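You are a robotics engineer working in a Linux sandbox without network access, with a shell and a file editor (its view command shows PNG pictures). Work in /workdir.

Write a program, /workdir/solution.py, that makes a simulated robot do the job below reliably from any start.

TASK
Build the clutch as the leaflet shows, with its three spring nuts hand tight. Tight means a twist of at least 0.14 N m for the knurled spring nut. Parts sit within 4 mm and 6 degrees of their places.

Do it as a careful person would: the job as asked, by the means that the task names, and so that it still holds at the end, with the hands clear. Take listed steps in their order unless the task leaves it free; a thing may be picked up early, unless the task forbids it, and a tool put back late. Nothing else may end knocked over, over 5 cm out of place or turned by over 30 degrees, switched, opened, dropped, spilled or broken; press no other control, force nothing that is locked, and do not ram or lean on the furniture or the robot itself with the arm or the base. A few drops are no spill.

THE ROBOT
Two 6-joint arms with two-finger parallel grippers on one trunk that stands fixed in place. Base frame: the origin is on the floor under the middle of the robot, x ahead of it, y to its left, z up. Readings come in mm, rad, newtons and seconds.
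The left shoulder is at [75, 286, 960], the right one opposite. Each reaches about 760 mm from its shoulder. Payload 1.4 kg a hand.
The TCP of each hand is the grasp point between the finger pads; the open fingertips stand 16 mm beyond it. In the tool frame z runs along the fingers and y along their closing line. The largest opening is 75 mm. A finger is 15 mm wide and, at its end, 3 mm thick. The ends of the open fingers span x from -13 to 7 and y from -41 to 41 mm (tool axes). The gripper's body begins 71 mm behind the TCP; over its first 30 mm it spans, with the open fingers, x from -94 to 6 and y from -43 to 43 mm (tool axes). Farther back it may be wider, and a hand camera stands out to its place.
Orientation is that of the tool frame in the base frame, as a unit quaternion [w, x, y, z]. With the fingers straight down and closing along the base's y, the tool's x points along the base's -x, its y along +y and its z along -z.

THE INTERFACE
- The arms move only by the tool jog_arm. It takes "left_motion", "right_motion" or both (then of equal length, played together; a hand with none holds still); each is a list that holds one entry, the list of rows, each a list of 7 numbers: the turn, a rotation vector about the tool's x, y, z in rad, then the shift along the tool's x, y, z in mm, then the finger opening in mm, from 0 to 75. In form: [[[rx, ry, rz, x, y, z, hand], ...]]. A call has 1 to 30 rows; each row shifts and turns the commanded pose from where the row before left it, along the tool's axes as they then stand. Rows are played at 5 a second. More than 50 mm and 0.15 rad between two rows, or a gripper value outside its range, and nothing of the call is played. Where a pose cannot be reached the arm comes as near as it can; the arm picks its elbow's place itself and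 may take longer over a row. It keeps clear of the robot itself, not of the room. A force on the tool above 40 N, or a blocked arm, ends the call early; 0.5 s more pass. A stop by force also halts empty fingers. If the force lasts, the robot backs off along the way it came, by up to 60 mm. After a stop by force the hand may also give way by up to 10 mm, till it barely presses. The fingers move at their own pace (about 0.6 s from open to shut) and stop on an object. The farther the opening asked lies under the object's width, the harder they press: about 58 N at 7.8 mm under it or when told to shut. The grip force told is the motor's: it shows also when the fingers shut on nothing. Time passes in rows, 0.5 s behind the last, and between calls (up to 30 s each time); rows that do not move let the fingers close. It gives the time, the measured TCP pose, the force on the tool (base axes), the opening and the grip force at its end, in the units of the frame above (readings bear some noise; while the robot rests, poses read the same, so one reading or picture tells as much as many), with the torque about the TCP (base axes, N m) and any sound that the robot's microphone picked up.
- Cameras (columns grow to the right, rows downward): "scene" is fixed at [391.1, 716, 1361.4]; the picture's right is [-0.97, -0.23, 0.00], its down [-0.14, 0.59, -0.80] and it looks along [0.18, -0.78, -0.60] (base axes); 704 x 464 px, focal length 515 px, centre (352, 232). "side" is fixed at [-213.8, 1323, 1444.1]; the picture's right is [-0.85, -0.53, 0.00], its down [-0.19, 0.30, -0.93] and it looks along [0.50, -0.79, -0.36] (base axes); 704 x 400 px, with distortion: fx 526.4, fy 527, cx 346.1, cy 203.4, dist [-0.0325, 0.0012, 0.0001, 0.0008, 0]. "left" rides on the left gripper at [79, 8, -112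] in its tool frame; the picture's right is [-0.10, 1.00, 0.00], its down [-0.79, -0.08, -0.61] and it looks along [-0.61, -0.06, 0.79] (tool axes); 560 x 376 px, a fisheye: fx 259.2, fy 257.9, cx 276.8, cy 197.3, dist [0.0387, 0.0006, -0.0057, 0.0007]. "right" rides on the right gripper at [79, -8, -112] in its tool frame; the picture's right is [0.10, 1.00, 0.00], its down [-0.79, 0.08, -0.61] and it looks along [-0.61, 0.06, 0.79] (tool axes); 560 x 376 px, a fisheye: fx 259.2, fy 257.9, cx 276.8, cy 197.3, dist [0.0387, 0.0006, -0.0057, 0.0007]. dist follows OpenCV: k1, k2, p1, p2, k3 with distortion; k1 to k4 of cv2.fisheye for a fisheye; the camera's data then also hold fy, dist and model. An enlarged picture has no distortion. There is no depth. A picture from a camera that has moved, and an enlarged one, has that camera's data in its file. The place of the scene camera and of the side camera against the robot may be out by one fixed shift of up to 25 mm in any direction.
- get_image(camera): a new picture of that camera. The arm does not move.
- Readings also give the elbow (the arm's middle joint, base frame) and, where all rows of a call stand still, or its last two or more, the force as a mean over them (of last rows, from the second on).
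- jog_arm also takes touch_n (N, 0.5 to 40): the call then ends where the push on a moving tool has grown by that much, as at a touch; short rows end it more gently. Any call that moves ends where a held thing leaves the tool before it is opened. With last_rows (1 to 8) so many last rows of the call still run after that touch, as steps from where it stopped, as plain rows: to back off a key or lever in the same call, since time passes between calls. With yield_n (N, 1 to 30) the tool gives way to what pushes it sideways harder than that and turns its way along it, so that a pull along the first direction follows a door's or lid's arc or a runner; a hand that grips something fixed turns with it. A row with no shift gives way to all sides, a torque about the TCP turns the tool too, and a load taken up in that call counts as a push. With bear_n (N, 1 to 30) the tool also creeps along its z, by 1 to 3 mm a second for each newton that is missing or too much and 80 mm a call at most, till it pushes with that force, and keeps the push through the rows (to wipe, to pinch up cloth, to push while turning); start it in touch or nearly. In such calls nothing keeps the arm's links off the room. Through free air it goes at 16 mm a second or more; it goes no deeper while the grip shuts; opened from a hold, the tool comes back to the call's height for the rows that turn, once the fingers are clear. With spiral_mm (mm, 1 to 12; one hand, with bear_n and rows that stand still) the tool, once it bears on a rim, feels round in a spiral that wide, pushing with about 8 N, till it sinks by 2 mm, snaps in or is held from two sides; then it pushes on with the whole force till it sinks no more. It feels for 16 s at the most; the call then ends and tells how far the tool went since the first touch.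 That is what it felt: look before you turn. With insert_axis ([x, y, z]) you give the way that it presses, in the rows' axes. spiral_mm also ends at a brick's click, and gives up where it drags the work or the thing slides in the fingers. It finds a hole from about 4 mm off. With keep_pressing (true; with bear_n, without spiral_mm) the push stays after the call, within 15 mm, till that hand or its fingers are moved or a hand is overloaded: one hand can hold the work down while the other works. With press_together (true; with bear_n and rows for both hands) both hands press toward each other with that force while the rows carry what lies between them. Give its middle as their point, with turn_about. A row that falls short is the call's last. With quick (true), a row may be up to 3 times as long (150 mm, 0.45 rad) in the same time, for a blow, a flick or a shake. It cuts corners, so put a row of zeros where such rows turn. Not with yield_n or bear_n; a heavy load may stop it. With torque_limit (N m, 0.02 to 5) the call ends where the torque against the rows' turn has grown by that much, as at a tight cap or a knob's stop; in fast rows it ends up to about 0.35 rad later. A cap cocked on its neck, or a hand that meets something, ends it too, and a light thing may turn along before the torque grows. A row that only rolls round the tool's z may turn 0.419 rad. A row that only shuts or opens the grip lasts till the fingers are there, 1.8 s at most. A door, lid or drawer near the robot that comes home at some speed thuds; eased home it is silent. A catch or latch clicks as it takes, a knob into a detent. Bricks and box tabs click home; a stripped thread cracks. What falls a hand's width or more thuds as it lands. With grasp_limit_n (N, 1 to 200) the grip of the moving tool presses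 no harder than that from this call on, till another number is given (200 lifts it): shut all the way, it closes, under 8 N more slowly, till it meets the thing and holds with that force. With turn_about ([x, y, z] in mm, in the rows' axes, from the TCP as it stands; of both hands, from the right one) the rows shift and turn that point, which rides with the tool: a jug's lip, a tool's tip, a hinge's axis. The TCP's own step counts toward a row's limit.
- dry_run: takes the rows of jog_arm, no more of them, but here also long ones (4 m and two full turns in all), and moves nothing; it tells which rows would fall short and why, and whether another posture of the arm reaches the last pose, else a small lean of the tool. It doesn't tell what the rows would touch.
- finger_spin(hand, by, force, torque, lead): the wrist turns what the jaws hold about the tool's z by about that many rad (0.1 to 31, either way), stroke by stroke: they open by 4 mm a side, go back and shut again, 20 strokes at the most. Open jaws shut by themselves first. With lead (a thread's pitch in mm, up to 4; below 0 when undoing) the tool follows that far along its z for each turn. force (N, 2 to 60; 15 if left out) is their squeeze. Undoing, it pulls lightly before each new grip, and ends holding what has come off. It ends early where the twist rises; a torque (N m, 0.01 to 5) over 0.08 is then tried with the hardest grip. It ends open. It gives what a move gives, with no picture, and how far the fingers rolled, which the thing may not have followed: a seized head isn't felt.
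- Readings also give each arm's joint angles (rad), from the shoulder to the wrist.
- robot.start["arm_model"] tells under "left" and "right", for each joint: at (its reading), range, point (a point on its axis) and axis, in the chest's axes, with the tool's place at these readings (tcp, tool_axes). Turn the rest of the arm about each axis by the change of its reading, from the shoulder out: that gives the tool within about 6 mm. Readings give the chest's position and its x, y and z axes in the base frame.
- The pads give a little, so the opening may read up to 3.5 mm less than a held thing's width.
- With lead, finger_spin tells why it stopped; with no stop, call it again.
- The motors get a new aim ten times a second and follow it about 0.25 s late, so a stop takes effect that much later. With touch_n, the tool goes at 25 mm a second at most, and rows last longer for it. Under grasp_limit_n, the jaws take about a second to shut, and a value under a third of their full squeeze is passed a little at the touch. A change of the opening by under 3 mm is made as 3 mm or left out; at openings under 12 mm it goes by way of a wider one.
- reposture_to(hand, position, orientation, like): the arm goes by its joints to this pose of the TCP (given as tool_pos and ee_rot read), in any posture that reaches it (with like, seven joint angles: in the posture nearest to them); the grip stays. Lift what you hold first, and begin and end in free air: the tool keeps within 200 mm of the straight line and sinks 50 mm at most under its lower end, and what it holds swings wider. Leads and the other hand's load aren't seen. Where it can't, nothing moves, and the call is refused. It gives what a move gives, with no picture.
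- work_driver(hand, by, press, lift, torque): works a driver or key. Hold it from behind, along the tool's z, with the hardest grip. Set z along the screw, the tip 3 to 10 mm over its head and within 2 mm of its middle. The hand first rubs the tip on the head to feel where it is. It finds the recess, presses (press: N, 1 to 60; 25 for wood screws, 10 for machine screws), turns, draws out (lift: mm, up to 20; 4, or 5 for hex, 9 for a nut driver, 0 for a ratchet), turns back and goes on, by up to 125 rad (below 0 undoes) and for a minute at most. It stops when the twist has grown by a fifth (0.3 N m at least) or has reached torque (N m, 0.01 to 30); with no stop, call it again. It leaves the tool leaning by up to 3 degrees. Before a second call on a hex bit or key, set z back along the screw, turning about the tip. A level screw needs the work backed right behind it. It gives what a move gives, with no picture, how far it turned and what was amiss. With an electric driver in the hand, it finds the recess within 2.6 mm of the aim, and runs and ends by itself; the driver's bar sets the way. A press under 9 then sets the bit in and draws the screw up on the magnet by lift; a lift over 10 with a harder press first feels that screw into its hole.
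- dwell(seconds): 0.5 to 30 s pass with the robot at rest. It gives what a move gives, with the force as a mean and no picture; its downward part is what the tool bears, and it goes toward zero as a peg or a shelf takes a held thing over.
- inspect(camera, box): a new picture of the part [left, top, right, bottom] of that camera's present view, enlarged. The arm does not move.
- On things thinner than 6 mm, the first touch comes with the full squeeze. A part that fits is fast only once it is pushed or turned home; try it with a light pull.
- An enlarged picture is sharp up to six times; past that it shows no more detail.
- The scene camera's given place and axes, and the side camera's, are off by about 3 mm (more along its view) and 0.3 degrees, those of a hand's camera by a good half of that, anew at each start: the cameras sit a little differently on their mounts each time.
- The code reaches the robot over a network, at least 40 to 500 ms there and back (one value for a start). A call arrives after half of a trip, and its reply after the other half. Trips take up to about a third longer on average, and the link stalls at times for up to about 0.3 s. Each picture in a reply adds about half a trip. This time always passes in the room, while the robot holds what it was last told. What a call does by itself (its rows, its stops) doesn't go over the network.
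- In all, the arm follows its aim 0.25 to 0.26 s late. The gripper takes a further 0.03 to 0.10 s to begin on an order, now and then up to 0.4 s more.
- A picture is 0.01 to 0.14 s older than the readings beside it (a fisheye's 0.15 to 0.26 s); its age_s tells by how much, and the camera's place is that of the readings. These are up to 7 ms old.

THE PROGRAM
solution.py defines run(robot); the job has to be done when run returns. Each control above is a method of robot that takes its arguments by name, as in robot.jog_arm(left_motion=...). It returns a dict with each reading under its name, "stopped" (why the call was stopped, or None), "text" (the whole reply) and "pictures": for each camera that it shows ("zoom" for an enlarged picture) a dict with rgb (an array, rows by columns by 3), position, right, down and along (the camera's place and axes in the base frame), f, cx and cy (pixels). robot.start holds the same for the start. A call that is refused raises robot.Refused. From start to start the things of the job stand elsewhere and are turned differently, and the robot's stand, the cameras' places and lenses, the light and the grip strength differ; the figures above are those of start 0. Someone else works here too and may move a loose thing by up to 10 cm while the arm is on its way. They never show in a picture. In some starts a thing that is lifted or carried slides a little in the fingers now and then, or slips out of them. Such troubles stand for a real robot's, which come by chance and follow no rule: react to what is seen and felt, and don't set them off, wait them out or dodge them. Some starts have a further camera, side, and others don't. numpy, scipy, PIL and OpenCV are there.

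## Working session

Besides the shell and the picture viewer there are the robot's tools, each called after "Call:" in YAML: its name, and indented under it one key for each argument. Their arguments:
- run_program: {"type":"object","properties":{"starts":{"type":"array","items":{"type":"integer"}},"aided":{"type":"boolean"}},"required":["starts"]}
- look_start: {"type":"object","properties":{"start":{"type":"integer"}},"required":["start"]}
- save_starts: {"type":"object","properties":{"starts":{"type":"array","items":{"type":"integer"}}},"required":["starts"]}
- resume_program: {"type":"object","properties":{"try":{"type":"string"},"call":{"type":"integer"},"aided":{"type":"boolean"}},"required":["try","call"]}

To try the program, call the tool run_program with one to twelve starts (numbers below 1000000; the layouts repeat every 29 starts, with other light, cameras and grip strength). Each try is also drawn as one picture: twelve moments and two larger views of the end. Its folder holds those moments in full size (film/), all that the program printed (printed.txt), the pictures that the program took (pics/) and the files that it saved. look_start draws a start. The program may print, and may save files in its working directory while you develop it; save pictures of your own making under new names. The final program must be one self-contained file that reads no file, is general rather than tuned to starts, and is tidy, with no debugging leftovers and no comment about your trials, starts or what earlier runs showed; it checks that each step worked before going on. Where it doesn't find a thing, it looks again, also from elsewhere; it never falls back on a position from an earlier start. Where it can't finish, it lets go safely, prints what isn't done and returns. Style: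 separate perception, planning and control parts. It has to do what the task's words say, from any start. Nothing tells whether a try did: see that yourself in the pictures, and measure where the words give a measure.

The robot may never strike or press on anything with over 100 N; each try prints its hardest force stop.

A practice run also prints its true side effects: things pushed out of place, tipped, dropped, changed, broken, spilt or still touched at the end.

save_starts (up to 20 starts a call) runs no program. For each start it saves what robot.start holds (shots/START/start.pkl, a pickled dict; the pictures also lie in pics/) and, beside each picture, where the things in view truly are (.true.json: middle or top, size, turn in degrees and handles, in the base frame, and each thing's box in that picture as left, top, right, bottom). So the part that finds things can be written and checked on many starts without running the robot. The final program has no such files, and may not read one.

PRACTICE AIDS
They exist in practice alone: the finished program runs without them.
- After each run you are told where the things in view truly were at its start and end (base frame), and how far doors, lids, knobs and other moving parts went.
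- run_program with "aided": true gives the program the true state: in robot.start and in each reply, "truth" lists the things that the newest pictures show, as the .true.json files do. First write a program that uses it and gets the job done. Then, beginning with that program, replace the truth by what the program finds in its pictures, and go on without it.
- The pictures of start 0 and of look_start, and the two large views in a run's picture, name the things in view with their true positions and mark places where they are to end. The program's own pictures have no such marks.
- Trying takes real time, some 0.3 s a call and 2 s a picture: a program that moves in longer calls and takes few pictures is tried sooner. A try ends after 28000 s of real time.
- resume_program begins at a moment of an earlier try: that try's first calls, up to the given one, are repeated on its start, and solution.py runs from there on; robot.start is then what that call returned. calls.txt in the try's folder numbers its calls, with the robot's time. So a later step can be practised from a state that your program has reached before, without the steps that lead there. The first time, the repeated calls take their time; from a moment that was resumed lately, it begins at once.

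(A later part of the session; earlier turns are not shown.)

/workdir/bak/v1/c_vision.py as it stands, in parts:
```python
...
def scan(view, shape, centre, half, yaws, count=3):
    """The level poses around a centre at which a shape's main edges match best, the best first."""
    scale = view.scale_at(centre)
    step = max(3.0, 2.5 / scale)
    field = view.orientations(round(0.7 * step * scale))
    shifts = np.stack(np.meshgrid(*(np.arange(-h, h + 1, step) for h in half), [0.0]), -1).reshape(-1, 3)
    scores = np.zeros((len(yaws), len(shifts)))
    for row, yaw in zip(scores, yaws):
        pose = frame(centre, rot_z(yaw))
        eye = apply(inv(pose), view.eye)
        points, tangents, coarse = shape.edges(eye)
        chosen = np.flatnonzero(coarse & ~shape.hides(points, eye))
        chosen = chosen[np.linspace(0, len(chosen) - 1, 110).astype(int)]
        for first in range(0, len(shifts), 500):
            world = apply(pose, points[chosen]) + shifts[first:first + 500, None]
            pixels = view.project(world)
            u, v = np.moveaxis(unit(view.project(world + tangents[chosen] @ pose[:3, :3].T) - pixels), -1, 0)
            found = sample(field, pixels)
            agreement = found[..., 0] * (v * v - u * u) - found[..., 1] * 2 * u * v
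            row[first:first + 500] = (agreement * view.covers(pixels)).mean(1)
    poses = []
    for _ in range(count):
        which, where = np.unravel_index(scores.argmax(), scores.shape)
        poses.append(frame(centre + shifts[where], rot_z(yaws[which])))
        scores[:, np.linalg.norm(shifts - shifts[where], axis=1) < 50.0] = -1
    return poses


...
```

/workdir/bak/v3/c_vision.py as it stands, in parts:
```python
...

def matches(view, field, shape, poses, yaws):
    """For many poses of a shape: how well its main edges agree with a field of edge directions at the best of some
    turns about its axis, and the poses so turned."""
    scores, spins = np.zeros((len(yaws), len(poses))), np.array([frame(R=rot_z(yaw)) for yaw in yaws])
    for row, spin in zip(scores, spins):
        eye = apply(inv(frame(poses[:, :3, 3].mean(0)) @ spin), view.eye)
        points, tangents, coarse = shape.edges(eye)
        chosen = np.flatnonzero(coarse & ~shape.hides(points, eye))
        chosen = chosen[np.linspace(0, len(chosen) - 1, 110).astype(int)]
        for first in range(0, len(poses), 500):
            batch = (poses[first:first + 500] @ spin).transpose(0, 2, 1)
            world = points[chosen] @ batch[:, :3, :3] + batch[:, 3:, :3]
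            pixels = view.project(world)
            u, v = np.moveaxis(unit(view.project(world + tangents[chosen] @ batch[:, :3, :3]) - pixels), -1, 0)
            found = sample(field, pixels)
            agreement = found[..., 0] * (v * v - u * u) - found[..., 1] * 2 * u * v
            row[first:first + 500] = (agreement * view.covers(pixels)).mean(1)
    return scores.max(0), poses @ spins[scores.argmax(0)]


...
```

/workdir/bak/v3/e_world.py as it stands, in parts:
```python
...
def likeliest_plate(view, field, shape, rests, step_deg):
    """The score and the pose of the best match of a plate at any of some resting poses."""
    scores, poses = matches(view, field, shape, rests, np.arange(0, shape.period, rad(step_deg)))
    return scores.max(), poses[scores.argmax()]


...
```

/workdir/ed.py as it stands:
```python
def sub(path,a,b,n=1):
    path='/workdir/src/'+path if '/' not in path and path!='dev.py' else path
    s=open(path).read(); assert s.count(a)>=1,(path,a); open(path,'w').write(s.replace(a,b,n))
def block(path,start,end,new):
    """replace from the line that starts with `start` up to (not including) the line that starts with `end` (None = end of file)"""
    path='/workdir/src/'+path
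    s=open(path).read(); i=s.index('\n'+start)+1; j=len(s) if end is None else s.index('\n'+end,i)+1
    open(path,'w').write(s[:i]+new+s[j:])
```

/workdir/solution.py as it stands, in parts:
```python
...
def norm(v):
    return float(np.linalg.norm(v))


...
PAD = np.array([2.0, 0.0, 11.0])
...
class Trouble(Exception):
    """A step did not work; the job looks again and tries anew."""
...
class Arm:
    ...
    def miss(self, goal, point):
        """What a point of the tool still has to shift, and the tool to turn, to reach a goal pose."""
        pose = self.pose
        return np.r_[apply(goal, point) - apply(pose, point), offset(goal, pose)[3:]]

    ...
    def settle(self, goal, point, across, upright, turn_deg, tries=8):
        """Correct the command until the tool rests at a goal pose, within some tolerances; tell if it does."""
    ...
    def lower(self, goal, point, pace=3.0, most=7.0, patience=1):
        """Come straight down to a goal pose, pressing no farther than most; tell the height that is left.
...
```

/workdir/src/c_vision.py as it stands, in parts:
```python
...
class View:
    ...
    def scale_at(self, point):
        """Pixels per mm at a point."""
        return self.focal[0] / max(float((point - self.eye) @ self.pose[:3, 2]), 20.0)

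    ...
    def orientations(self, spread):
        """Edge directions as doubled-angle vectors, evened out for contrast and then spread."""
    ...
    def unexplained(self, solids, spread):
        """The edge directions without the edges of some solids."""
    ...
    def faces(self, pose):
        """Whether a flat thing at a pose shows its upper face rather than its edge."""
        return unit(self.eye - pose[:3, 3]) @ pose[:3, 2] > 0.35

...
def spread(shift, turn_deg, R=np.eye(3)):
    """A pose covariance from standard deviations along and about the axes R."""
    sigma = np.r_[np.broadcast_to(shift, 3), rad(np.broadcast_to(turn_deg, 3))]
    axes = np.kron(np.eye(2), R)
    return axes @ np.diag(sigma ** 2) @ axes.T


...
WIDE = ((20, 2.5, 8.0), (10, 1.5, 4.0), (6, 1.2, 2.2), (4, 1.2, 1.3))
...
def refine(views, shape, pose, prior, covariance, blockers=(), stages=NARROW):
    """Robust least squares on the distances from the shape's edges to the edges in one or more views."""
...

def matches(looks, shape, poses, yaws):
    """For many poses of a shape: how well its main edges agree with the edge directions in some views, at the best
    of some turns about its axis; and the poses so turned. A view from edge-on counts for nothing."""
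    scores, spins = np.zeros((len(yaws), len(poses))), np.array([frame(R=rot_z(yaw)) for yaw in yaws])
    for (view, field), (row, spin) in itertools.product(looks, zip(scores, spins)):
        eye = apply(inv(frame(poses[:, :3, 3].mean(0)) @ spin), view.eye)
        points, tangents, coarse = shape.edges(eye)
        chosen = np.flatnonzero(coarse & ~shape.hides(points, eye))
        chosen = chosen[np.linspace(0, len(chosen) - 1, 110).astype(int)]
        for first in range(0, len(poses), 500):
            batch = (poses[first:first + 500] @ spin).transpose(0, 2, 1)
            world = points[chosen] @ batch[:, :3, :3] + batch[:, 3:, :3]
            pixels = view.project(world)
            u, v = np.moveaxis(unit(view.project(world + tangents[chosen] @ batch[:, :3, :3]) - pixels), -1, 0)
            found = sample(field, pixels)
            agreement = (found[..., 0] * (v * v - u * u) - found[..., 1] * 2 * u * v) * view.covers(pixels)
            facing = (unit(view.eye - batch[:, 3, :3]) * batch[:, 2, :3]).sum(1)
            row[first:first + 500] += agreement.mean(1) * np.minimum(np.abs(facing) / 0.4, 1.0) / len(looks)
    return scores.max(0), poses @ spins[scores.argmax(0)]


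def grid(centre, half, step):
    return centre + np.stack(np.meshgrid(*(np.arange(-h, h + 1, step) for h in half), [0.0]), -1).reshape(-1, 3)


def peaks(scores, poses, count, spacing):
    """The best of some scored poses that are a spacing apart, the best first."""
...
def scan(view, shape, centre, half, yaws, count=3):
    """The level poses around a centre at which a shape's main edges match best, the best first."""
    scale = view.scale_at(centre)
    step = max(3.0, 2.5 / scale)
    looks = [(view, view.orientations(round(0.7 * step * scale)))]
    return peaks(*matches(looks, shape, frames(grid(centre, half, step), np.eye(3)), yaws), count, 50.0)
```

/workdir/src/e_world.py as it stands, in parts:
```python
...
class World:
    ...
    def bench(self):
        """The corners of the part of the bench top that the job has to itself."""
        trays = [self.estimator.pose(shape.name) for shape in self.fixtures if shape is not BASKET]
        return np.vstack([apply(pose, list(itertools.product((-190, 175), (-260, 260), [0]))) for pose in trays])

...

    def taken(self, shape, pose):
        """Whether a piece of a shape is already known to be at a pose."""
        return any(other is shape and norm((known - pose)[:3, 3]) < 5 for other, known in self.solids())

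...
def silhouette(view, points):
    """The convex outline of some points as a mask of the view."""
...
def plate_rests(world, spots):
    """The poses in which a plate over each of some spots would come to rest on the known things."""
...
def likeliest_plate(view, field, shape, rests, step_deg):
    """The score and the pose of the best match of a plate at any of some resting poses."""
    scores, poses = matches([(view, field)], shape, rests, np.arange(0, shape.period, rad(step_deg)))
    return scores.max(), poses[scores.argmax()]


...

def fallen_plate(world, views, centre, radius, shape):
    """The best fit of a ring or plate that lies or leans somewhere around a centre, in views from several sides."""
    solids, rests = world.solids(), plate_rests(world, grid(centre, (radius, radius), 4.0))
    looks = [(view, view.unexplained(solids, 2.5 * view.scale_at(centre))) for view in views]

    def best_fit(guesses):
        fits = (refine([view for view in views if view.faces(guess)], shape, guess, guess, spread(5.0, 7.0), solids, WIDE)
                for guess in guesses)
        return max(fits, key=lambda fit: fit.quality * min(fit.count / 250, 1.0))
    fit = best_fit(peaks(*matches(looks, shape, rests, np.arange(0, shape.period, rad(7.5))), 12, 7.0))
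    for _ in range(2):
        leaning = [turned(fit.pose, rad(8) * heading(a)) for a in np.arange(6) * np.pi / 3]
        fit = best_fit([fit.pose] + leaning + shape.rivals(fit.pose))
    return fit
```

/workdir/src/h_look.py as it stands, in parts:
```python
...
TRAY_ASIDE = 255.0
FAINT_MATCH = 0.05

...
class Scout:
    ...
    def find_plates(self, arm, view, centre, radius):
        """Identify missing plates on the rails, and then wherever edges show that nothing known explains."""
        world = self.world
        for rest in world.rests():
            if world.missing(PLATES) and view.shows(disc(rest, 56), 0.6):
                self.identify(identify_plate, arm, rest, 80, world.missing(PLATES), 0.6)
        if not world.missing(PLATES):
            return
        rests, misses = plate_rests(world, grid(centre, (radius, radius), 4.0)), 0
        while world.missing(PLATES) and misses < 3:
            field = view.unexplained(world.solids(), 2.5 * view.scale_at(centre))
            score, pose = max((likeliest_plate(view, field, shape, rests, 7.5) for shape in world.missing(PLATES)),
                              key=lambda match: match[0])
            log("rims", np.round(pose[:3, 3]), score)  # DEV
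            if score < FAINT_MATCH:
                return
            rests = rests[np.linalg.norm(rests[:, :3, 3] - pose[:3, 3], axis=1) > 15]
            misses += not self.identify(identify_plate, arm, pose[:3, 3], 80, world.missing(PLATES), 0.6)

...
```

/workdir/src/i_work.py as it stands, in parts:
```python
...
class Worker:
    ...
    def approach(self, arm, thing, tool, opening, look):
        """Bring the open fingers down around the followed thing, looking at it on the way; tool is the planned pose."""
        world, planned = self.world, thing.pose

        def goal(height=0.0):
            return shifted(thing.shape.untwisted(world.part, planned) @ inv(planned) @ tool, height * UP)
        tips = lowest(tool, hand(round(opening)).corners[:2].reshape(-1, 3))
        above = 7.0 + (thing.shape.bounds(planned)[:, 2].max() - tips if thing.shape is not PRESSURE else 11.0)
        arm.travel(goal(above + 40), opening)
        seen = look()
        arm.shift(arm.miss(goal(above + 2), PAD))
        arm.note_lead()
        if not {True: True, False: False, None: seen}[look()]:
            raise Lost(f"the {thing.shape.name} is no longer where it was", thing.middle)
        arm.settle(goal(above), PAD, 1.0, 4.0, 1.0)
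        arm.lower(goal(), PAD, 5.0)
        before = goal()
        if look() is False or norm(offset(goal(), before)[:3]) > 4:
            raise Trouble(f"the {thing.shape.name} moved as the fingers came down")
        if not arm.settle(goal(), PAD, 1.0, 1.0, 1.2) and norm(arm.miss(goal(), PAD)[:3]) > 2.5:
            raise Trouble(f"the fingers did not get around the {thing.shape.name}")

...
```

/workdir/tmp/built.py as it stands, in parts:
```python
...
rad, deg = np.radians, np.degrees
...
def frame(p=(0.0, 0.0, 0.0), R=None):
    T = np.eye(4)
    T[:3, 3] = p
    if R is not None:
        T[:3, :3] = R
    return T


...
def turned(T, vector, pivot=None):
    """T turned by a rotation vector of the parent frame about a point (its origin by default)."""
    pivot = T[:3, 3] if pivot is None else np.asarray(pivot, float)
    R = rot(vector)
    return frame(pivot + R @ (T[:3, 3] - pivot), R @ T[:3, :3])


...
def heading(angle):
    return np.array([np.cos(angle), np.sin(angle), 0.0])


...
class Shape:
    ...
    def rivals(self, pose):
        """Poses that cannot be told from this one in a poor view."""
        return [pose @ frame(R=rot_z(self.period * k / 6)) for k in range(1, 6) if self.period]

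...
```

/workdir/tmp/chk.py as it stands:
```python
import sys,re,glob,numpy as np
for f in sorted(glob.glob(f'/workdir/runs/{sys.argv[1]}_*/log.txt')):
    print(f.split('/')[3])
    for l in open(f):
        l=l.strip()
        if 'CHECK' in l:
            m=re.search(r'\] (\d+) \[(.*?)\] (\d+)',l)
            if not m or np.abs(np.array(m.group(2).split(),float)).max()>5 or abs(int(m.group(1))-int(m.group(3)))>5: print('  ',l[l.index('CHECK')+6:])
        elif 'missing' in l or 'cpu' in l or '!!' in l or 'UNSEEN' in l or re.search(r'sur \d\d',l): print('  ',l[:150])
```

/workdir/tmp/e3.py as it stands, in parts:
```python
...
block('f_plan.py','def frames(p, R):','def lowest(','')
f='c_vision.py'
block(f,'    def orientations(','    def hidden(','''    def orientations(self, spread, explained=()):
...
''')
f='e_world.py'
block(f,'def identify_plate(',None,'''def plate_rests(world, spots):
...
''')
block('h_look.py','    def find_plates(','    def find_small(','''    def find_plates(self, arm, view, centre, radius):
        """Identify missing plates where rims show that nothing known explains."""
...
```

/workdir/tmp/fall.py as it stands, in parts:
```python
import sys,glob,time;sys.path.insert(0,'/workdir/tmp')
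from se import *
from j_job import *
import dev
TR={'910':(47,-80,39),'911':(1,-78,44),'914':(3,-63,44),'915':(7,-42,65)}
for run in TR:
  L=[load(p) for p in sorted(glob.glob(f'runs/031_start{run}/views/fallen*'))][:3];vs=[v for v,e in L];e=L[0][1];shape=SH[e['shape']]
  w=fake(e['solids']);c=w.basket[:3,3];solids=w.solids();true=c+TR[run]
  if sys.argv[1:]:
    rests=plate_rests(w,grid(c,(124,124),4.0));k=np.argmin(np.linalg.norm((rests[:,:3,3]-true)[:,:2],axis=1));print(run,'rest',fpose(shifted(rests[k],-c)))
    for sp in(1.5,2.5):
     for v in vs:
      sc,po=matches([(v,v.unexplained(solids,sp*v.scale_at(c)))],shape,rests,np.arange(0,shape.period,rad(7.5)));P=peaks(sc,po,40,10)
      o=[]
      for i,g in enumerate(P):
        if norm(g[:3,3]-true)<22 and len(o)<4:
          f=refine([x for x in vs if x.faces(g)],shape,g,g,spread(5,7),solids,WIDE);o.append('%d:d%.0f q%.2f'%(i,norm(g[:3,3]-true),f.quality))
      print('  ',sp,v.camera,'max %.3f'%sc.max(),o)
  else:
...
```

```bash
cd /workdir && cat > /tmp/e2.py <<'EOF'
from ed import *
s=open('/workdir/src/e_world.py').read();i=s.index('def fallen_plate')
open('/workdir/src/e_world.py','w').write(s[:i]+'''def fallen_plate(world, views, centre, radius, shape):
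    """The best fit of a ring or plate that lies or leans somewhere around a centre, in views from several sides."""
    solids, rests, guesses = world.solids(), plate_rests(world, grid(centre, (radius, radius), 4.0)), []
    for view in views:
        field = world.strange_edges(view, 1.5 * view.scale_at(centre))
        guesses += peaks(*matches(view, field, shape, rests, np.arange(0, shape.period, rad(7.5))), 20, 10.0)
    for kept in (3, 2, 1, 1):
        fits = [refine([view for view in views if view.faces(guess)], shape, guess, guess, spread(5.0, 7.0), solids, WIDE)
                for guess in guesses]
        fits.sort(key=lambda fit: -fit.quality * min(fit.count / 250, 1.0))
        guesses = [pose for fit in fits[:kept] for pose in (fit.pose, *shape.rivals(fit.pose))]
        for fit, angle in itertools.product(fits[:kept], np.arange(6) * np.pi / 3):
            guesses += [turned(fit.pose, rad(8) * heading(angle)), fit.pose @ frame(6.0 * heading(angle))]
    return fits[0]
''')
sub('e_world.py','matches([(view, field)], shape, rests,','matches(view, field, shape, rests,')
sub('e_world.py','''    def taken(self''','''    def strange_edges(self, view, blur):
        """The directions of those edges on the bench that nothing known explains."""
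        return view.unexplained(self.solids(), blur) * silhouette(view, self.bench() - [12.0, 0, 0])[..., None]

    def taken(self''')
sub('h_look.py','view.unexplained(world.solids(), 2.5 * view.scale_at(centre))','world.strange_edges(view, 2.0 * view.scale_at(centre))')
sub('h_look.py','FAINT_MATCH = 0.05','FAINT_MATCH = 0.04')
sub('c_vision.py','''def matches(looks, shape, poses, yaws):
    """For many poses of a shape: how well its main edges agree with the edge directions in some views, at the best
    of some turns about its axis; and the poses so turned. A view from edge-on counts for nothing."""''','''def matches(view, field, shape, poses, yaws):
    """For many poses of a shape: how well its main edges agree with a field of edge directions at the best of some
    turns about its axis, and the poses so turned. A pose that is seen edge-on counts for nothing."""''')
sub('c_vision.py','for (view, field), (row, spin) in itertools.product(looks, zip(scores, spins)):','for row, spin in zip(scores, spins):')
sub('c_vision.py','''+= agreement.mean(1) * np.minimum(np.abs(facing) / 0.4, 1.0) / len(looks)''','''= agreement.mean(1) * np.clip(facing / 0.4, 0.0, 1.0)''')
sub('c_vision.py','''    looks = [(view, view.orientations(round(0.7 * step * scale)))]
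    return peaks(*matches(looks, shape,''','''    field = view.orientations(round(0.7 * step * scale))
    return peaks(*matches(view, field, shape,''')
EOF
PYTHONPATH=. python3 /tmp/e2.py; python3 tmp/fall.py; python3 chk.py | grep -v ' top '; for r in 912 915 916; do grep -B7 "did not get around" runs/031_start$r/log.txt | grep -v travel | cut -c1-210; echo; done
```

```text
910 7.4 0.73 396 [ 42.5 -78.5  40.3] tilt 37.5 yaw 36.6 (47, -80, 39)
911 9.7 0.74 792 [  2.6 -74.2  42.9] tilt 43.5 yaw 20.2 (1, -78, 44)
914 7.4 0.75 392 [  1.6 -63.1  45.9] tilt 46.4 yaw 33.3 (3, -63, 44)
915 8.0 0.79 383 [  4.7 -42.2  64.7] tilt 28.4 yaw 35.9 (7, -42, 65)
 714 c390 #184 right plate q 0.77 396 innov [ 0.6 -1.6 -0.8] [ 0.2 -0.1 -0. ] sur 0
 717 c392 #185 right plate q 0.76 369 innov [-0.3 -0.  -0.2] [-0. -0.  0.] sur 0
 717 c392   settle 0 [ 0.5  0.1 -1.2] [0.1 0.  0. ] -> [ 0.5  0.1 -1.2] [0.1 0.  0. ] press 0.0 
 725 c397   lower 0.5,0.1,-19.6/0 0.9,0.2,-12.5/-2 -0.5,1.0,-11.2/2 0.2,0.1,-3.1/-2 -0.6,0.3,-1.9/0 1.3,0.4,1.7/-1 turn [-0.1 -0.1  0. ]
 725 c398 #186 right plate q 0.75 318 innov [-0.   0.5  0.2] [ 0.1 -0.1  0.1] sur 1
 737 c406   settle 8 [1.3 0.9 1.9] [-0.  -0.2  0.1] -> [0.8 0.1 2.7] [-0.1  0.1  0. ] press -5.7 UNSETTLED
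 737 c406 TROUBLE the fingers did not get around the friction plate 

 307 c215 #110 left plate q 0.78 396 innov [-0.5 -0.1  0.3] [-0.1  0.2 -0. ] sur 0
 309 c217 #111 left plate q 0.76 396 innov [ 0.4  0.4 -0.3] [-0.   0.   0.1] sur 1
 310 c218   settle 1 [-1.3  0.7 -7.2] [ 0.4  0.7 -0.1] -> [ 0.1 -0.1 -0.3] [-0.2 -0.1  0.1] press -1.0 
 317 c225   lower 0.1,-0.1,-33.7/-1 -1.1,-0.1,-32.1/2 -1.1,-1.0,-26.4/1 -0.7,-0.1,-22.4/2 1.3,-0.1,-16.3/1 -0.3,-0.8,-12.0/2 -0.7,-0.1,-11.8/6 -0.7,0.1,-11.8/7 turn [0.2 0.3 0. ]
 317 c226 #112 left plate q 0.76 358 innov [ 0.5 -1.  -0.6] [ 0.  -0.1 -0.3] sur 6
 326 c234   settle 8 [ -0.6  -1.1 -12.2] [ 0.2  0.2 -0.3] -> [ -1.    0.1 -10.8] [-0.   0.2 -0.1] press 22.7 UNSETTLED
 326 c234 TROUBLE the fingers did not get around the friction plate 

  92 c48 #33 left plate q 0.74 396 innov [-2.2  0.4 -0.6] [0.2 0.2 0.1] sur 1
  95 c50 #34 left plate q 0.74 360 innov [ 0.2  1.9 -0.3] [ 0.  -0.   0.2] sur 4
  99 c52   settle 2 [ 1.1  1.  -2.4] [0.2 0.2 0.3] -> [0.7 0.2 0.6] [-0.  -0.3  0. ] press -3.0 
 103 c55   lower 0.7,0.2,-13.4/-3 0.2,0.6,-10.9/-0 -0.5,0.4,-6.7/0 1.3,-0.6,0.3/-2 turn [-0.1 -0.2 -0.3]
 103 c56 #35 left plate q 0.72 300 innov [0.1 0.7 0.4] [-0.   0.1  0.1] sur 2
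 114 c64   settle 8 [ 1.4 -0.   0.7] [-0.1 -0.2 -0.2] -> [-1.5 -0.1 -2.8] [0.1 0.2 0.2] press -3.9 UNSETTLED
 114 c64 TROUBLE the fingers did not get around the friction plate 
```

```bash
cd /workdir && cat > /tmp/e2.py <<'EOF'
from ed import *
sub('i_work.py','''        arm.lower(goal(), PAD, 5.0)
        before = goal()
''','''        if arm.lower(goal(), PAD, 5.0) > 5.0 and arm.lower(goal(), PAD, most=10.0) > 5.0:
            raise Trouble(f"the fingers have met something over the {thing.shape.name}")
        before = goal()
''')
sub('i_work.py','''        if not arm.settle(goal(), PAD, 1.0, 1.0, 1.2) and norm(arm.miss(goal(), PAD)[:3]) > 2.5:''',
'''        if not arm.settle(goal(), PAD, 1.0, 1.0, 1.2) and not arm.settle(goal(), PAD, 1.8, 1.8, 2.0, tries=5):''')
EOF
PYTHONPATH=. python3 /tmp/e2.py; python3 chk.py | grep -v ' top '; python3 build.py | tail -1; cp -r src bak/v4; cp tmp/main_solution.py solution.py
```

```text
2931 lines; longest 138 ; over 125: 10
```

Call:
run_program:
  starts: [293,297,298,302,305,306,308,311,312,314,316,317]

```text
start 293: the program ran to its end; ended at 2090 s after 1223 calls; force stops 0; side effects: none; picture: runs/032_start293/film.png
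truly, at the start (base frame, mm): clutch basket middle [584.0, -8.0, 786.0], turned -82.0 degrees; friction plate middle [448.0, 175.0, 760.0], turned -90.0 degrees; steel plate middle [447.0, 325.0, 759.0], turned -90.0 degrees; friction plate middle [597.0, 326.0, 760.0], turned -90.0 degrees; steel plate middle [598.0, 176.0, 759.0], turned -90.0 degrees; friction plate middle [625.0, -193.0, 760.0], turned -87.0 degrees; clutch lifter middle [461.0, -338.0, 759.0], turned 54.0 degrees; pressure plate middle [658.0, -397.0, 766.0], turned -115.0 degrees; spring cup middle [503.0, -139.0, 760.0], turned 14.0 degrees; clutch spring middle [391.0, -355.0, 756.0], turned 114.0 degrees; spring cup middle [542.0, -355.0, 760.0], turned 85.0 degrees; clutch spring middle [447.0, -236.0, 765.0], turned -3.0 degrees; spring cup middle [524.0, -281.0, 760.0], turned 29.0 degrees; clutch spring middle [594.0, -290.0, 765.0], turned 128.0 degrees; knurled spring nut middle [434.0, -177.0, 755.0], turned -87.0 degrees; knurled spring nut middle [535.0, -213.0, 755.0], turned -143.0 degrees
truly, at the end (base frame, mm): clutch basket middle [584.0, -8.0, 786.0], turned -82.0 degrees; friction plate middle [583.0, -9.0, 788.0], turned -127.0 degrees; steel plate middle [583.0, -10.0, 786.0], turned -178.0 degrees; friction plate middle [584.0, -9.0, 783.0], turned -172.0 degrees; steel plate middle [583.0, -10.0, 791.0], turned -58.0 degrees; friction plate middle [583.0, -9.0, 793.0], turned -127.0 degrees; clutch lifter middle [583.0, -8.0, 794.0], turned 132.0 degrees; pressure plate middle [582.0, -9.0, 807.0], turned -82.0 degrees; spring cup middle [607.0, -5.0, 800.0], turned -13.0 degrees; clutch spring middle [568.0, 10.0, 806.0], turned 147.0 degrees; spring cup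 middle [574.0, -31.0, 799.0], turned 126.0 degrees; clutch spring middle [574.0, -31.0, 806.0], turned 13.0 degrees; spring cup middle [568.0, 10.0, 799.0], turned 85.0 degrees; clutch spring middle [606.0, -4.0, 806.0], turned 130.0 degrees; knurled spring nut middle [607.0, -5.0, 829.0], turned -84.0 degrees; knurled spring nut middle [569.0, 11.0, 828.0], turned 162.0 degrees

start 297: the program ran to its end; ended at 1976 s after 1279 calls; force stops 0; side effects: none; picture: runs/032_start297/film.png
truly, at the start (base frame, mm): clutch basket middle [593.0, -57.0, 786.0], turned -170.0 degrees; friction plate middle [457.0, 126.0, 760.0], turned -91.0 degrees; steel plate middle [461.0, 276.0, 759.0], turned -91.0 degrees; friction plate middle [611.0, 272.0, 760.0], turned -91.0 degrees; steel plate middle [607.0, 122.0, 759.0], turned -91.0 degrees; friction plate middle [620.0, -240.0, 760.0], turned -90.0 degrees; clutch lifter middle [412.0, -371.0, 759.0], turned -110.0 degrees; pressure plate middle [631.0, -446.0, 766.0], turned 71.0 degrees; spring cup middle [510.0, -215.0, 760.0], turned -90.0 degrees; clutch spring middle [434.0, -161.0, 756.0], turned 45.0 degrees; spring cup middle [441.0, -262.0, 760.0], turned 129.0 degrees; clutch spring middle [477.0, -399.0, 765.0], turned -115.0 degrees; spring cup middle [432.0, -428.0, 760.0], turned 29.0 degrees; clutch spring middle [491.0, -349.0, 765.0], turned -124.0 degrees; knurled spring nut middle [430.0, -215.0, 755.0], turned -90.0 degrees; knurled spring nut middle [526.0, -398.0, 755.0], turned -12.0 degrees
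truly, at the end (base frame, mm): clutch basket middle [593.0, -57.0, 786.0], turned -170.0 degrees; friction plate middle [592.0, -57.0, 788.0], turned -125.0 degrees; steel plate middle [594.0, -57.0, 786.0], turned -50.0 degrees; friction plate middle [594.0, -57.0, 783.0], turned -80.0 degrees; steel plate middle [593.0, -59.0, 791.0], turned -74.0 degrees; friction plate middle [593.0, -57.0, 793.0], turned -126.0 degrees; clutch lifter middle [593.0, -57.0, 794.0], turned -121.0 degrees; pressure plate middle [593.0, -56.0, 807.0], turned 69.0 degrees; spring cup middle [597.0, -80.0, 800.0], turned -55.0 degrees; clutch spring middle [598.0, -79.0, 806.0], turned 31.0 degrees; spring cup middle [611.0, -41.0, 799.0], turned 146.0 degrees; clutch spring middle [610.0, -41.0, 806.0], turned -90.0 degrees; spring cup middle [570.0, -48.0, 799.0], turned 65.0 degrees; clutch spring middle [569.0, -48.0, 806.0], turned -94.0 degrees; knurled spring nut middle [571.0, -49.0, 828.0], turned 100.0 degrees; knurled spring nut middle [612.0, -42.0, 828.0], turned -87.0 degrees

start 298: the program ran to its end; ended at 1969 s after 1201 calls; force stops 0; side effects: none; picture: runs/032_start298/film.png
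truly, at the start (base frame, mm): clutch basket middle [581.0, -2.0, 786.0], turned -157.0 degrees; friction plate middle [471.0, 198.0, 760.0], turned -90.0 degrees; steel plate middle [471.0, 348.0, 759.0], turned -90.0 degrees; friction plate middle [621.0, 348.0, 760.0], turned -90.0 degrees; steel plate middle [621.0, 198.0, 759.0], turned -90.0 degrees; friction plate middle [607.0, -198.0, 760.0], turned -91.0 degrees; clutch lifter middle [452.0, -285.0, 759.0], turned -25.0 degrees; pressure plate middle [606.0, -399.0, 767.0], turned 78.0 degrees; spring cup middle [462.0, -157.0, 760.0], turned 135.0 degrees; clutch spring middle [412.0, -190.0, 765.0], turned -55.0 degrees; spring cup middle [403.0, -331.0, 760.0], turned 88.0 degrees; clutch spring middle [515.0, -375.0, 765.0], turned 65.0 degrees; spring cup middle [495.0, -321.0, 760.0], turned 90.0 degrees; clutch spring middle [442.0, -329.0, 765.0], turned -16.0 degrees; knurled spring nut middle [419.0, -131.0, 755.0], turned 180.0 degrees; knurled spring nut middle [404.0, -376.0, 755.0], turned 140.0 degrees
truly, at the end (base frame, mm): clutch basket middle [581.0, -2.0, 786.0], turned -157.0 degrees; friction plate middle [581.0, -2.0, 788.0], turned -67.0 degrees; steel plate middle [580.0, -3.0, 786.0], turned 179.0 degrees; friction plate middle [581.0, -3.0, 783.0], turned -157.0 degrees; steel plate middle [580.0, -3.0, 791.0], turned -73.0 degrees; friction plate middle [581.0, -2.0, 793.0], turned -113.0 degrees; clutch lifter middle [581.0, -2.0, 794.0], turned -23.0 degrees; pressure plate middle [581.0, -2.0, 807.0], turned 83.0 degrees; spring cup middle [590.0, -24.0, 800.0], turned 145.0 degrees; clutch spring middle [591.0, -23.0, 806.0], turned -43.0 degrees; spring cup middle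 [556.0, 0.0, 799.0], turned 130.0 degrees; clutch spring middle [556.0, 0.0, 806.0], turned 116.0 degrees; spring cup middle [595.0, 18.0, 799.0], turned 121.0 degrees; clutch spring middle [595.0, 19.0, 806.0], turned 2.0 degrees; knurled spring nut middle [557.0, 1.0, 828.0], turned 60.0 degrees; knurled spring nut middle [595.0, 17.0, 828.0], turned 93.0 degrees

start 302: the program ran to its end; ended at 1972 s after 1266 calls; force stops 0; side effects: none; picture: runs/032_start302/film.png
truly, at the start (base frame, mm): clutch basket middle [584.0, -101.0, 786.0], turned -9.0 degrees; friction plate middle [453.0, 86.0, 760.0], turned -91.0 degrees; steel plate middle [455.0, 236.0, 759.0], turned -91.0 degrees; friction plate middle [605.0, 234.0, 760.0], turned -91.0 degrees; steel plate middle [603.0, 84.0, 759.0], turned -91.0 degrees; friction plate middle [620.0, -290.0, 760.0], turned -90.0 degrees; clutch lifter middle [415.0, -465.0, 759.0], turned 166.0 degrees; pressure plate middle [617.0, -458.0, 770.0], turned 33.0 degrees; spring cup middle [488.0, -273.0, 760.0], turned -161.0 degrees; clutch spring middle [405.0, -195.0, 748.0], turned -1.0 degrees; spring cup middle [510.0, -491.0, 760.0], turned -163.0 degrees; clutch spring middle [507.0, -451.0, 765.0], turned -140.0 degrees; spring cup middle [510.0, -385.0, 760.0], turned -90.0 degrees; clutch spring middle [460.0, -342.0, 765.0], turned 96.0 degrees; knurled spring nut middle [417.0, -277.0, 755.0], turned -52.0 degrees; knurled spring nut middle [430.0, -325.0, 755.0], turned -90.0 degrees
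truly, at the end (base frame, mm): clutch basket middle [584.0, -101.0, 786.0], turned -9.0 degrees; friction plate middle [585.0, -101.0, 788.0], turned -144.0 degrees; steel plate middle [585.0, -101.0, 786.0], turned -68.0 degrees; friction plate middle [585.0, -101.0, 783.0], turned 171.0 degrees; steel plate middle [585.0, -101.0, 791.0], turned -81.0 degrees; friction plate middle [584.0, -100.0, 793.0], turned -144.0 degrees; clutch lifter middle [584.0, -100.0, 794.0], turned -153.0 degrees; pressure plate middle [584.0, -102.0, 807.0], turned -10.0 degrees; spring cup middle [588.0, -78.0, 800.0], turned -134.0 degrees; clutch spring middle [604.0, -117.0, 806.0], turned -113.0 degrees; spring cup middle [603.0, -117.0, 799.0], turned -135.0 degrees; clutch spring middle [562.0, -109.0, 806.0], turned -102.0 degrees; spring cup middle [562.0, -110.0, 800.0], turned -60.0 degrees; clutch spring middle [587.0, -78.0, 806.0], turned 129.0 degrees; knurled spring nut middle [588.0, -77.0, 829.0], turned -42.0 degrees; knurled spring nut middle [562.0, -109.0, 828.0], turned -132.0 degrees

start 305: the program ran to its end; ended at 1917 s after 1146 calls; force stops 0; side effects: none; picture: runs/032_start305/film.png
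truly, at the start (base frame, mm): clutch basket middle [593.0, 0.0, 786.0], turned -85.0 degrees; friction plate middle [492.0, 196.0, 760.0], turned -95.0 degrees; steel plate middle [504.0, 345.0, 759.0], turned -95.0 degrees; friction plate middle [654.0, 333.0, 760.0], turned -95.0 degrees; steel plate middle [642.0, 184.0, 759.0], turned -95.0 degrees; friction plate middle [670.0, -190.0, 760.0], turned -90.0 degrees; clutch lifter middle [454.0, -336.0, 759.0], turned -117.0 degrees; pressure plate middle [670.0, -340.0, 770.0], turned -90.0 degrees; spring cup middle [465.0, -127.0, 760.0], turned 35.0 degrees; clutch spring middle [493.0, -167.0, 765.0], turned -3.0 degrees; spring cup middle [560.0, -225.0, 760.0], turned -90.0 degrees; clutch spring middle [512.0, -301.0, 765.0], turned -96.0 degrees; spring cup middle [514.0, -206.0, 760.0], turned -38.0 degrees; clutch spring middle [589.0, -367.0, 765.0], turned 35.0 degrees; knurled spring nut middle [441.0, -260.0, 751.0], turned -81.0 degrees; knurled spring nut middle [460.0, -213.0, 755.0], turned -79.0 degrees
truly, at the end (base frame, mm): clutch basket middle [593.0, 0.0, 786.0], turned -85.0 degrees; friction plate middle [593.0, -1.0, 788.0], turned -175.0 degrees; steel plate middle [594.0, -1.0, 786.0], turned -160.0 degrees; friction plate middle [594.0, -1.0, 783.0], turned -175.0 degrees; steel plate middle [593.0, -2.0, 791.0], turned -59.0 degrees; friction plate middle [594.0, -1.0, 793.0], turned -130.0 degrees; clutch lifter middle [593.0, -1.0, 794.0], turned -43.0 degrees; pressure plate middle [593.0, 0.0, 807.0], turned -85.0 degrees; spring cup middle [617.0, 2.0, 800.0], turned 58.0 degrees; clutch spring middle [582.0, -24.0, 806.0], turned -7.0 degrees; spring cup middle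 [583.0, -23.0, 799.0], turned -77.0 degrees; clutch spring middle [616.0, 2.0, 806.0], turned -68.0 degrees; spring cup middle [579.0, 19.0, 799.0], turned -15.0 degrees; clutch spring middle [578.0, 19.0, 806.0], turned 62.0 degrees; knurled spring nut middle [583.0, -22.0, 828.0], turned -102.0 degrees; knurled spring nut middle [617.0, 2.0, 829.0], turned -39.0 degrees

start 306: the program ran to its end; ended at 1869 s after 1145 calls; force stops 0; side effects: none; picture: runs/032_start306/film.png
truly, at the start (base frame, mm): clutch basket middle [529.0, 7.0, 786.0], turned 8.0 degrees; friction plate middle [470.0, 190.0, 760.0], turned -90.0 degrees; steel plate middle [470.0, 340.0, 759.0], turned -90.0 degrees; friction plate middle [620.0, 340.0, 760.0], turned -90.0 degrees; steel plate middle [620.0, 190.0, 759.0], turned -90.0 degrees; friction plate middle [620.0, -190.0, 760.0], turned -90.0 degrees; clutch lifter middle [528.0, -382.0, 759.0], turned -110.0 degrees; pressure plate middle [657.0, -396.0, 762.0], turned -148.0 degrees; spring cup middle [420.0, -127.0, 760.0], turned -26.0 degrees; clutch spring middle [414.0, -187.0, 765.0], turned -156.0 degrees; spring cup middle [402.0, -326.0, 760.0], turned 66.0 degrees; clutch spring middle [420.0, -376.0, 765.0], turned 178.0 degrees; spring cup middle [546.0, -306.0, 760.0], turned 150.0 degrees; clutch spring middle [513.0, -202.0, 765.0], turned -160.0 degrees; knurled spring nut middle [498.0, -111.0, 751.0], turned 16.0 degrees; knurled spring nut middle [407.0, -232.0, 755.0], turned 24.0 degrees
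truly, at the end (base frame, mm): clutch basket middle [529.0, 7.0, 786.0], turned 8.0 degrees; friction plate middle [530.0, 6.0, 788.0], turned -37.0 degrees; steel plate middle [530.0, 6.0, 786.0], turned 176.0 degrees; friction plate middle [529.0, 8.0, 783.0], turned -172.0 degrees; steel plate middle [529.0, 6.0, 791.0], turned -52.0 degrees; friction plate middle [529.0, 7.0, 793.0], turned -128.0 degrees; clutch lifter middle [529.0, 6.0, 794.0], turned -63.0 degrees; pressure plate middle [529.0, 6.0, 807.0], turned -113.0 degrees; spring cup middle [526.0, 30.0, 800.0], turned -20.0 degrees; clutch spring middle [525.0, 30.0, 806.0], turned -127.0 degrees; spring cup middle [552.0, -3.0, 799.0], turned 86.0 degrees; clutch spring middle [553.0, -3.0, 806.0], turned -164.0 degrees; spring cup middle [510.0, -8.0, 799.0], turned -175.0 degrees; clutch spring middle [510.0, -8.0, 806.0], turned -148.0 degrees; knurled spring nut middle [552.0, -2.0, 828.0], turned -149.0 degrees; knurled spring nut middle [526.0, 31.0, 829.0], turned 14.0 degrees

start 308: the program ran to its end; ended at 1897 s after 1191 calls; force stops 0; side effects: none; picture: runs/032_start308/film.png
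truly, at the start (base frame, mm): clutch basket middle [539.0, -56.0, 786.0], turned -95.0 degrees; friction plate middle [399.0, 148.0, 760.0], turned -95.0 degrees; steel plate middle [411.0, 298.0, 759.0], turned -95.0 degrees; friction plate middle [561.0, 285.0, 760.0], turned -95.0 degrees; steel plate middle [549.0, 136.0, 759.0], turned -95.0 degrees; friction plate middle [570.0, -240.0, 760.0], turned -90.0 degrees; clutch lifter middle [363.0, -369.0, 759.0], turned 71.0 degrees; pressure plate middle [571.0, -404.0, 770.0], turned 32.0 degrees; spring cup middle [376.0, -141.0, 751.0], turned 2.0 degrees; clutch spring middle [450.0, -175.0, 765.0], turned -128.0 degrees; spring cup middle [461.0, -336.0, 760.0], turned -161.0 degrees; clutch spring middle [420.0, -275.0, 765.0], turned -90.0 degrees; spring cup middle [442.0, -381.0, 760.0], turned -68.0 degrees; clutch spring middle [420.0, -335.0, 765.0], turned -90.0 degrees; knurled spring nut middle [340.0, -284.0, 751.0], turned 1.0 degrees; knurled spring nut middle [366.0, -422.0, 755.0], turned 67.0 degrees
truly, at the end (base frame, mm): clutch basket middle [539.0, -56.0, 786.0], turned -95.0 degrees; friction plate middle [539.0, -56.0, 788.0], turned -50.0 degrees; steel plate middle [539.0, -57.0, 786.0], turned 133.0 degrees; friction plate middle [539.0, -56.0, 783.0], turned 175.0 degrees; steel plate middle [540.0, -57.0, 791.0], turned -70.0 degrees; friction plate middle [539.0, -56.0, 793.0], turned -141.0 degrees; clutch lifter middle [539.0, -57.0, 794.0], turned 163.0 degrees; pressure plate middle [537.0, -57.0, 807.0], turned 25.0 degrees; spring cup middle [524.0, -77.0, 799.0], turned -22.0 degrees; clutch spring middle [562.0, -58.0, 806.0], turned -131.0 degrees; spring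 cup middle [562.0, -58.0, 800.0], turned -137.0 degrees; clutch spring middle [525.0, -76.0, 806.0], turned -82.0 degrees; spring cup middle [528.0, -35.0, 800.0], turned 5.0 degrees; clutch spring middle [527.0, -35.0, 806.0], turned -68.0 degrees; knurled spring nut middle [525.0, -76.0, 828.0], turned 166.0 degrees; knurled spring nut middle [563.0, -58.0, 829.0], turned 122.0 degrees

start 311: the program ran to its end; ended at 2420 s after 1468 calls; force stops 0; side effects: none; picture: runs/032_start311/film.png
truly, at the start (base frame, mm): clutch basket middle [638.0, -22.0, 786.0], turned -93.0 degrees; friction plate middle [472.0, 193.0, 760.0], turned -88.0 degrees; steel plate middle [466.0, 343.0, 759.0], turned -88.0 degrees; friction plate middle [616.0, 349.0, 760.0], turned -88.0 degrees; steel plate middle [622.0, 200.0, 759.0], turned -88.0 degrees; friction plate middle [620.0, -190.0, 760.0], turned -90.0 degrees; clutch lifter middle [424.0, -261.0, 759.0], turned 41.0 degrees; pressure plate middle [638.0, -357.0, 769.0], turned -29.0 degrees; spring cup middle [429.0, -124.0, 760.0], turned 159.0 degrees; clutch spring middle [419.0, -167.0, 765.0], turned 128.0 degrees; spring cup middle [528.0, -328.0, 760.0], turned -102.0 degrees; clutch spring middle [500.0, -378.0, 765.0], turned -14.0 degrees; spring cup middle [510.0, -285.0, 760.0], turned -90.0 degrees; clutch spring middle [452.0, -319.0, 765.0], turned -173.0 degrees; knurled spring nut middle [392.0, -301.0, 751.0], turned 126.0 degrees; knurled spring nut middle [473.0, -273.0, 755.0], turned -100.0 degrees
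truly, at the end (base frame, mm): clutch basket middle [638.0, -22.0, 786.0], turned -93.0 degrees; friction plate middle [637.0, -22.0, 788.0], turned -48.0 degrees; steel plate middle [637.0, -22.0, 786.0], turned -165.0 degrees; friction plate middle [638.0, -23.0, 783.0], turned 132.0 degrees; steel plate middle [637.0, -22.0, 791.0], turned -68.0 degrees; friction plate middle [637.0, -21.0, 793.0], turned -138.0 degrees; clutch lifter middle [638.0, -22.0, 794.0], turned 92.0 degrees; pressure plate middle [638.0, -22.0, 807.0], turned 28.0 degrees; spring cup middle [662.0, -22.0, 800.0], turned 170.0 degrees; clutch spring middle [662.0, -21.0, 806.0], turned 120.0 degrees; spring cup middle [624.0, -42.0, 799.0], turned -72.0 degrees; clutch spring middle [624.0, -42.0, 806.0], turned 30.0 degrees; spring cup middle [626.0, 0.0, 799.0], turned -86.0 degrees; clutch spring middle [627.0, 0.0, 806.0], turned -147.0 degrees; knurled spring nut middle [625.0, -42.0, 828.0], turned -7.0 degrees; knurled spring nut middle [662.0, -23.0, 829.0], turned 178.0 degrees

start 312: the program ran to its end; ended at 2102 s after 1081 calls; force stops 0; side effects: none; picture: runs/032_start312/film.png
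truly, at the start (base frame, mm): clutch basket middle [600.0, -100.0, 786.0], turned -90.0 degrees; friction plate middle [511.0, 88.0, 760.0], turned -89.0 degrees; steel plate middle [509.0, 238.0, 759.0], turned -89.0 degrees; friction plate middle [659.0, 240.0, 760.0], turned -89.0 degrees; steel plate middle [661.0, 90.0, 759.0], turned -89.0 degrees; friction plate middle [670.0, -290.0, 760.0], turned -90.0 degrees; clutch lifter middle [500.0, -485.0, 759.0], turned -88.0 degrees; pressure plate middle [670.0, -440.0, 770.0], turned -90.0 degrees; spring cup middle [542.0, -271.0, 760.0], turned 129.0 degrees; clutch spring middle [550.0, -209.0, 756.0], turned 171.0 degrees; spring cup middle [560.0, -325.0, 760.0], turned -90.0 degrees; clutch spring middle [537.0, -499.0, 765.0], turned -151.0 degrees; spring cup middle [451.0, -470.0, 760.0], turned -7.0 degrees; clutch spring middle [469.0, -330.0, 765.0], turned 113.0 degrees; knurled spring nut middle [461.0, -237.0, 755.0], turned -134.0 degrees; knurled spring nut middle [534.0, -419.0, 755.0], turned 27.0 degrees
truly, at the end (base frame, mm): clutch basket middle [600.0, -100.0, 786.0], turned -90.0 degrees; friction plate middle [601.0, -101.0, 788.0], turned -135.0 degrees; steel plate middle [600.0, -101.0, 786.0], turned -30.0 degrees; friction plate middle [600.0, -101.0, 783.0], turned -90.0 degrees; steel plate middle [600.0, -101.0, 791.0], turned -78.0 degrees; friction plate middle [601.0, -100.0, 793.0], turned -90.0 degrees; clutch lifter middle [600.0, -100.0, 794.0], turned -17.0 degrees; pressure plate middle [601.0, -100.0, 807.0], turned -90.0 degrees; spring cup middle [624.0, -100.0, 800.0], turned 147.0 degrees; clutch spring middle [624.0, -100.0, 806.0], turned 177.0 degrees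; spring cup middle [588.0, -80.0, 799.0], turned -92.0 degrees; clutch spring middle [589.0, -121.0, 806.0], turned -146.0 degrees; spring cup middle [589.0, -122.0, 799.0], turned 30.0 degrees; clutch spring middle [588.0, -80.0, 806.0], turned 134.0 degrees; knurled spring nut middle [624.0, -100.0, 829.0], turned -147.0 degrees; knurled spring nut middle [588.0, -121.0, 828.0], turned -107.0 degrees

start 314: the program ran to its end; ended at 1867 s after 1107 calls; force stops 0; side effects: none; picture: runs/032_start314/film.png
truly, at the start (base frame, mm): clutch basket middle [508.0, 110.0, 786.0], turned -14.0 degrees; friction plate middle [470.0, 290.0, 760.0], turned -90.0 degrees; steel plate middle [470.0, 440.0, 759.0], turned -90.0 degrees; friction plate middle [620.0, 440.0, 760.0], turned -90.0 degrees; steel plate middle [620.0, 290.0, 759.0], turned -90.0 degrees; friction plate middle [620.0, -90.0, 760.0], turned -90.0 degrees; clutch lifter middle [437.0, -299.0, 759.0], turned 92.0 degrees; pressure plate middle [620.0, -240.0, 770.0], turned -90.0 degrees; spring cup middle [372.0, -109.0, 751.0], turned 92.0 degrees; clutch spring middle [411.0, -31.0, 765.0], turned 35.0 degrees; spring cup middle [433.0, -202.0, 760.0], turned -111.0 degrees; clutch spring middle [536.0, -294.0, 765.0], turned 168.0 degrees; spring cup middle [530.0, -224.0, 760.0], turned -64.0 degrees; clutch spring middle [470.0, -185.0, 765.0], turned -90.0 degrees; knurled spring nut middle [513.0, -77.0, 755.0], turned 44.0 degrees; knurled spring nut middle [437.0, -141.0, 755.0], turned -2.0 degrees
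truly, at the end (base frame, mm): clutch basket middle [508.0, 110.0, 786.0], turned -14.0 degrees; friction plate middle [508.0, 109.0, 788.0], turned 166.0 degrees; steel plate middle [508.0, 109.0, 786.0], turned -170.0 degrees; friction plate middle [508.0, 110.0, 783.0], turned 167.0 degrees; steel plate middle [509.0, 109.0, 791.0], turned -61.0 degrees; friction plate middle [507.0, 109.0, 793.0], turned -104.0 degrees; clutch lifter middle [508.0, 110.0, 794.0], turned 109.0 degrees; pressure plate middle [508.0, 109.0, 807.0], turned -14.0 degrees; spring cup middle [525.0, 92.0, 799.0], turned -140.0 degrees; clutch spring middle [512.0, 133.0, 806.0], turned 53.0 degrees; spring cup middle [513.0, 132.0, 800.0], turned -86.0 degrees; clutch spring middle [526.0, 92.0, 806.0], turned -168.0 degrees; spring cup middle [485.0, 102.0, 800.0], turned -38.0 degrees; clutch spring middle [485.0, 102.0, 806.0], turned -75.0 degrees; knurled spring nut middle [514.0, 133.0, 829.0], turned 79.0 degrees; knurled spring nut middle [525.0, 93.0, 828.0], turned -68.0 degrees

start 316: the program ran to its end; ended at 1920 s after 1200 calls; force stops 0; side effects: none; picture: runs/032_start316/film.png
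truly, at the start (base frame, mm): clutch basket middle [566.0, -2.0, 786.0], turned -90.0 degrees; friction plate middle [451.0, 187.0, 760.0], turned -89.0 degrees; steel plate middle [448.0, 337.0, 759.0], turned -89.0 degrees; friction plate middle [598.0, 340.0, 760.0], turned -89.0 degrees; steel plate middle [601.0, 190.0, 759.0], turned -89.0 degrees; friction plate middle [620.0, -190.0, 760.0], turned -90.0 degrees; clutch lifter middle [479.0, -326.0, 759.0], turned -30.0 degrees; pressure plate middle [615.0, -372.0, 770.0], turned -39.0 degrees; spring cup middle [406.0, -175.0, 760.0], turned -52.0 degrees; clutch spring middle [458.0, -125.0, 765.0], turned -79.0 degrees; spring cup middle [484.0, -387.0, 760.0], turned -138.0 degrees; clutch spring middle [408.0, -227.0, 765.0], turned -39.0 degrees; spring cup middle [510.0, -285.0, 760.0], turned -90.0 degrees; clutch spring middle [505.0, -206.0, 765.0], turned -112.0 degrees; knurled spring nut middle [423.0, -112.0, 751.0], turned -114.0 degrees; knurled spring nut middle [436.0, -330.0, 755.0], turned -34.0 degrees
truly, at the end (base frame, mm): clutch basket middle [566.0, -2.0, 786.0], turned -90.0 degrees; friction plate middle [565.0, -2.0, 788.0], turned -45.0 degrees; steel plate middle [566.0, -2.0, 786.0], turned 162.0 degrees; friction plate middle [565.0, -2.0, 783.0], turned -179.0 degrees; steel plate middle [566.0, -4.0, 791.0], turned -53.0 degrees; friction plate middle [566.0, -3.0, 793.0], turned -135.0 degrees; clutch lifter middle [566.0, -2.0, 794.0], turned 31.0 degrees; pressure plate middle [566.0, -2.0, 807.0], turned 30.0 degrees; spring cup middle [590.0, -2.0, 800.0], turned -42.0 degrees; clutch spring middle [590.0, -1.0, 806.0], turned -80.0 degrees; spring cup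 middle [554.0, -24.0, 799.0], turned -102.0 degrees; clutch spring middle [553.0, -25.0, 806.0], turned -45.0 degrees; spring cup middle [553.0, 18.0, 799.0], turned -31.0 degrees; clutch spring middle [553.0, 19.0, 806.0], turned -93.0 degrees; knurled spring nut middle [554.0, -23.0, 828.0], turned 79.0 degrees; knurled spring nut middle [590.0, -2.0, 829.0], turned -3.0 degrees

start 317: the program ran to its end; ended at 2083 s after 1186 calls; force stops 0; side effects: none; picture: runs/032_start317/film.png
truly, at the start (base frame, mm): clutch basket middle [599.0, 7.0, 786.0], turned 107.0 degrees; friction plate middle [470.0, 190.0, 760.0], turned -90.0 degrees; steel plate middle [470.0, 340.0, 759.0], turned -90.0 degrees; friction plate middle [620.0, 340.0, 760.0], turned -90.0 degrees; steel plate middle [620.0, 190.0, 759.0], turned -90.0 degrees; friction plate middle [620.0, -190.0, 760.0], turned -90.0 degrees; clutch lifter middle [443.0, -368.0, 759.0], turned -155.0 degrees; pressure plate middle [644.0, -370.0, 766.0], turned -116.0 degrees; spring cup middle [519.0, -136.0, 760.0], turned -143.0 degrees; clutch spring middle [376.0, -266.0, 748.0], turned 90.0 degrees; spring cup middle [510.0, -225.0, 760.0], turned -90.0 degrees; clutch spring middle [449.0, -262.0, 765.0], turned -47.0 degrees; spring cup middle [456.0, -214.0, 760.0], turned 55.0 degrees; clutch spring middle [531.0, -337.0, 765.0], turned -78.0 degrees; knurled spring nut middle [472.0, -131.0, 755.0], turned 41.0 degrees; knurled spring nut middle [417.0, -306.0, 755.0], turned -69.0 degrees
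truly, at the end (base frame, mm): clutch basket middle [598.0, 7.0, 786.0], turned 107.0 degrees; friction plate middle [599.0, 7.0, 788.0], turned -28.0 degrees; steel plate middle [598.0, 7.0, 786.0], turned 142.0 degrees; friction plate middle [599.0, 7.0, 783.0], turned -163.0 degrees; steel plate middle [598.0, 7.0, 791.0], turned -74.0 degrees; friction plate middle [598.0, 7.0, 793.0], turned -119.0 degrees; clutch lifter middle [598.0, 7.0, 794.0], turned -128.0 degrees; pressure plate middle [599.0, 7.0, 807.0], turned -134.0 degrees; spring cup middle [576.0, 0.0, 800.0], turned -128.0 degrees; clutch spring middle [604.0, 31.0, 806.0], turned 61.0 degrees; spring cup middle [604.0, 31.0, 799.0], turned -56.0 degrees; clutch spring middle [577.0, -1.0, 806.0], turned -23.0 degrees; spring cup middle [617.0, -10.0, 799.0], turned 17.0 degrees; clutch spring middle [618.0, -9.0, 806.0], turned -32.0 degrees; knurled spring nut middle [576.0, 0.0, 829.0], turned 57.0 degrees; knurled spring nut middle [616.0, -10.0, 828.0], turned -117.0 degrees
```

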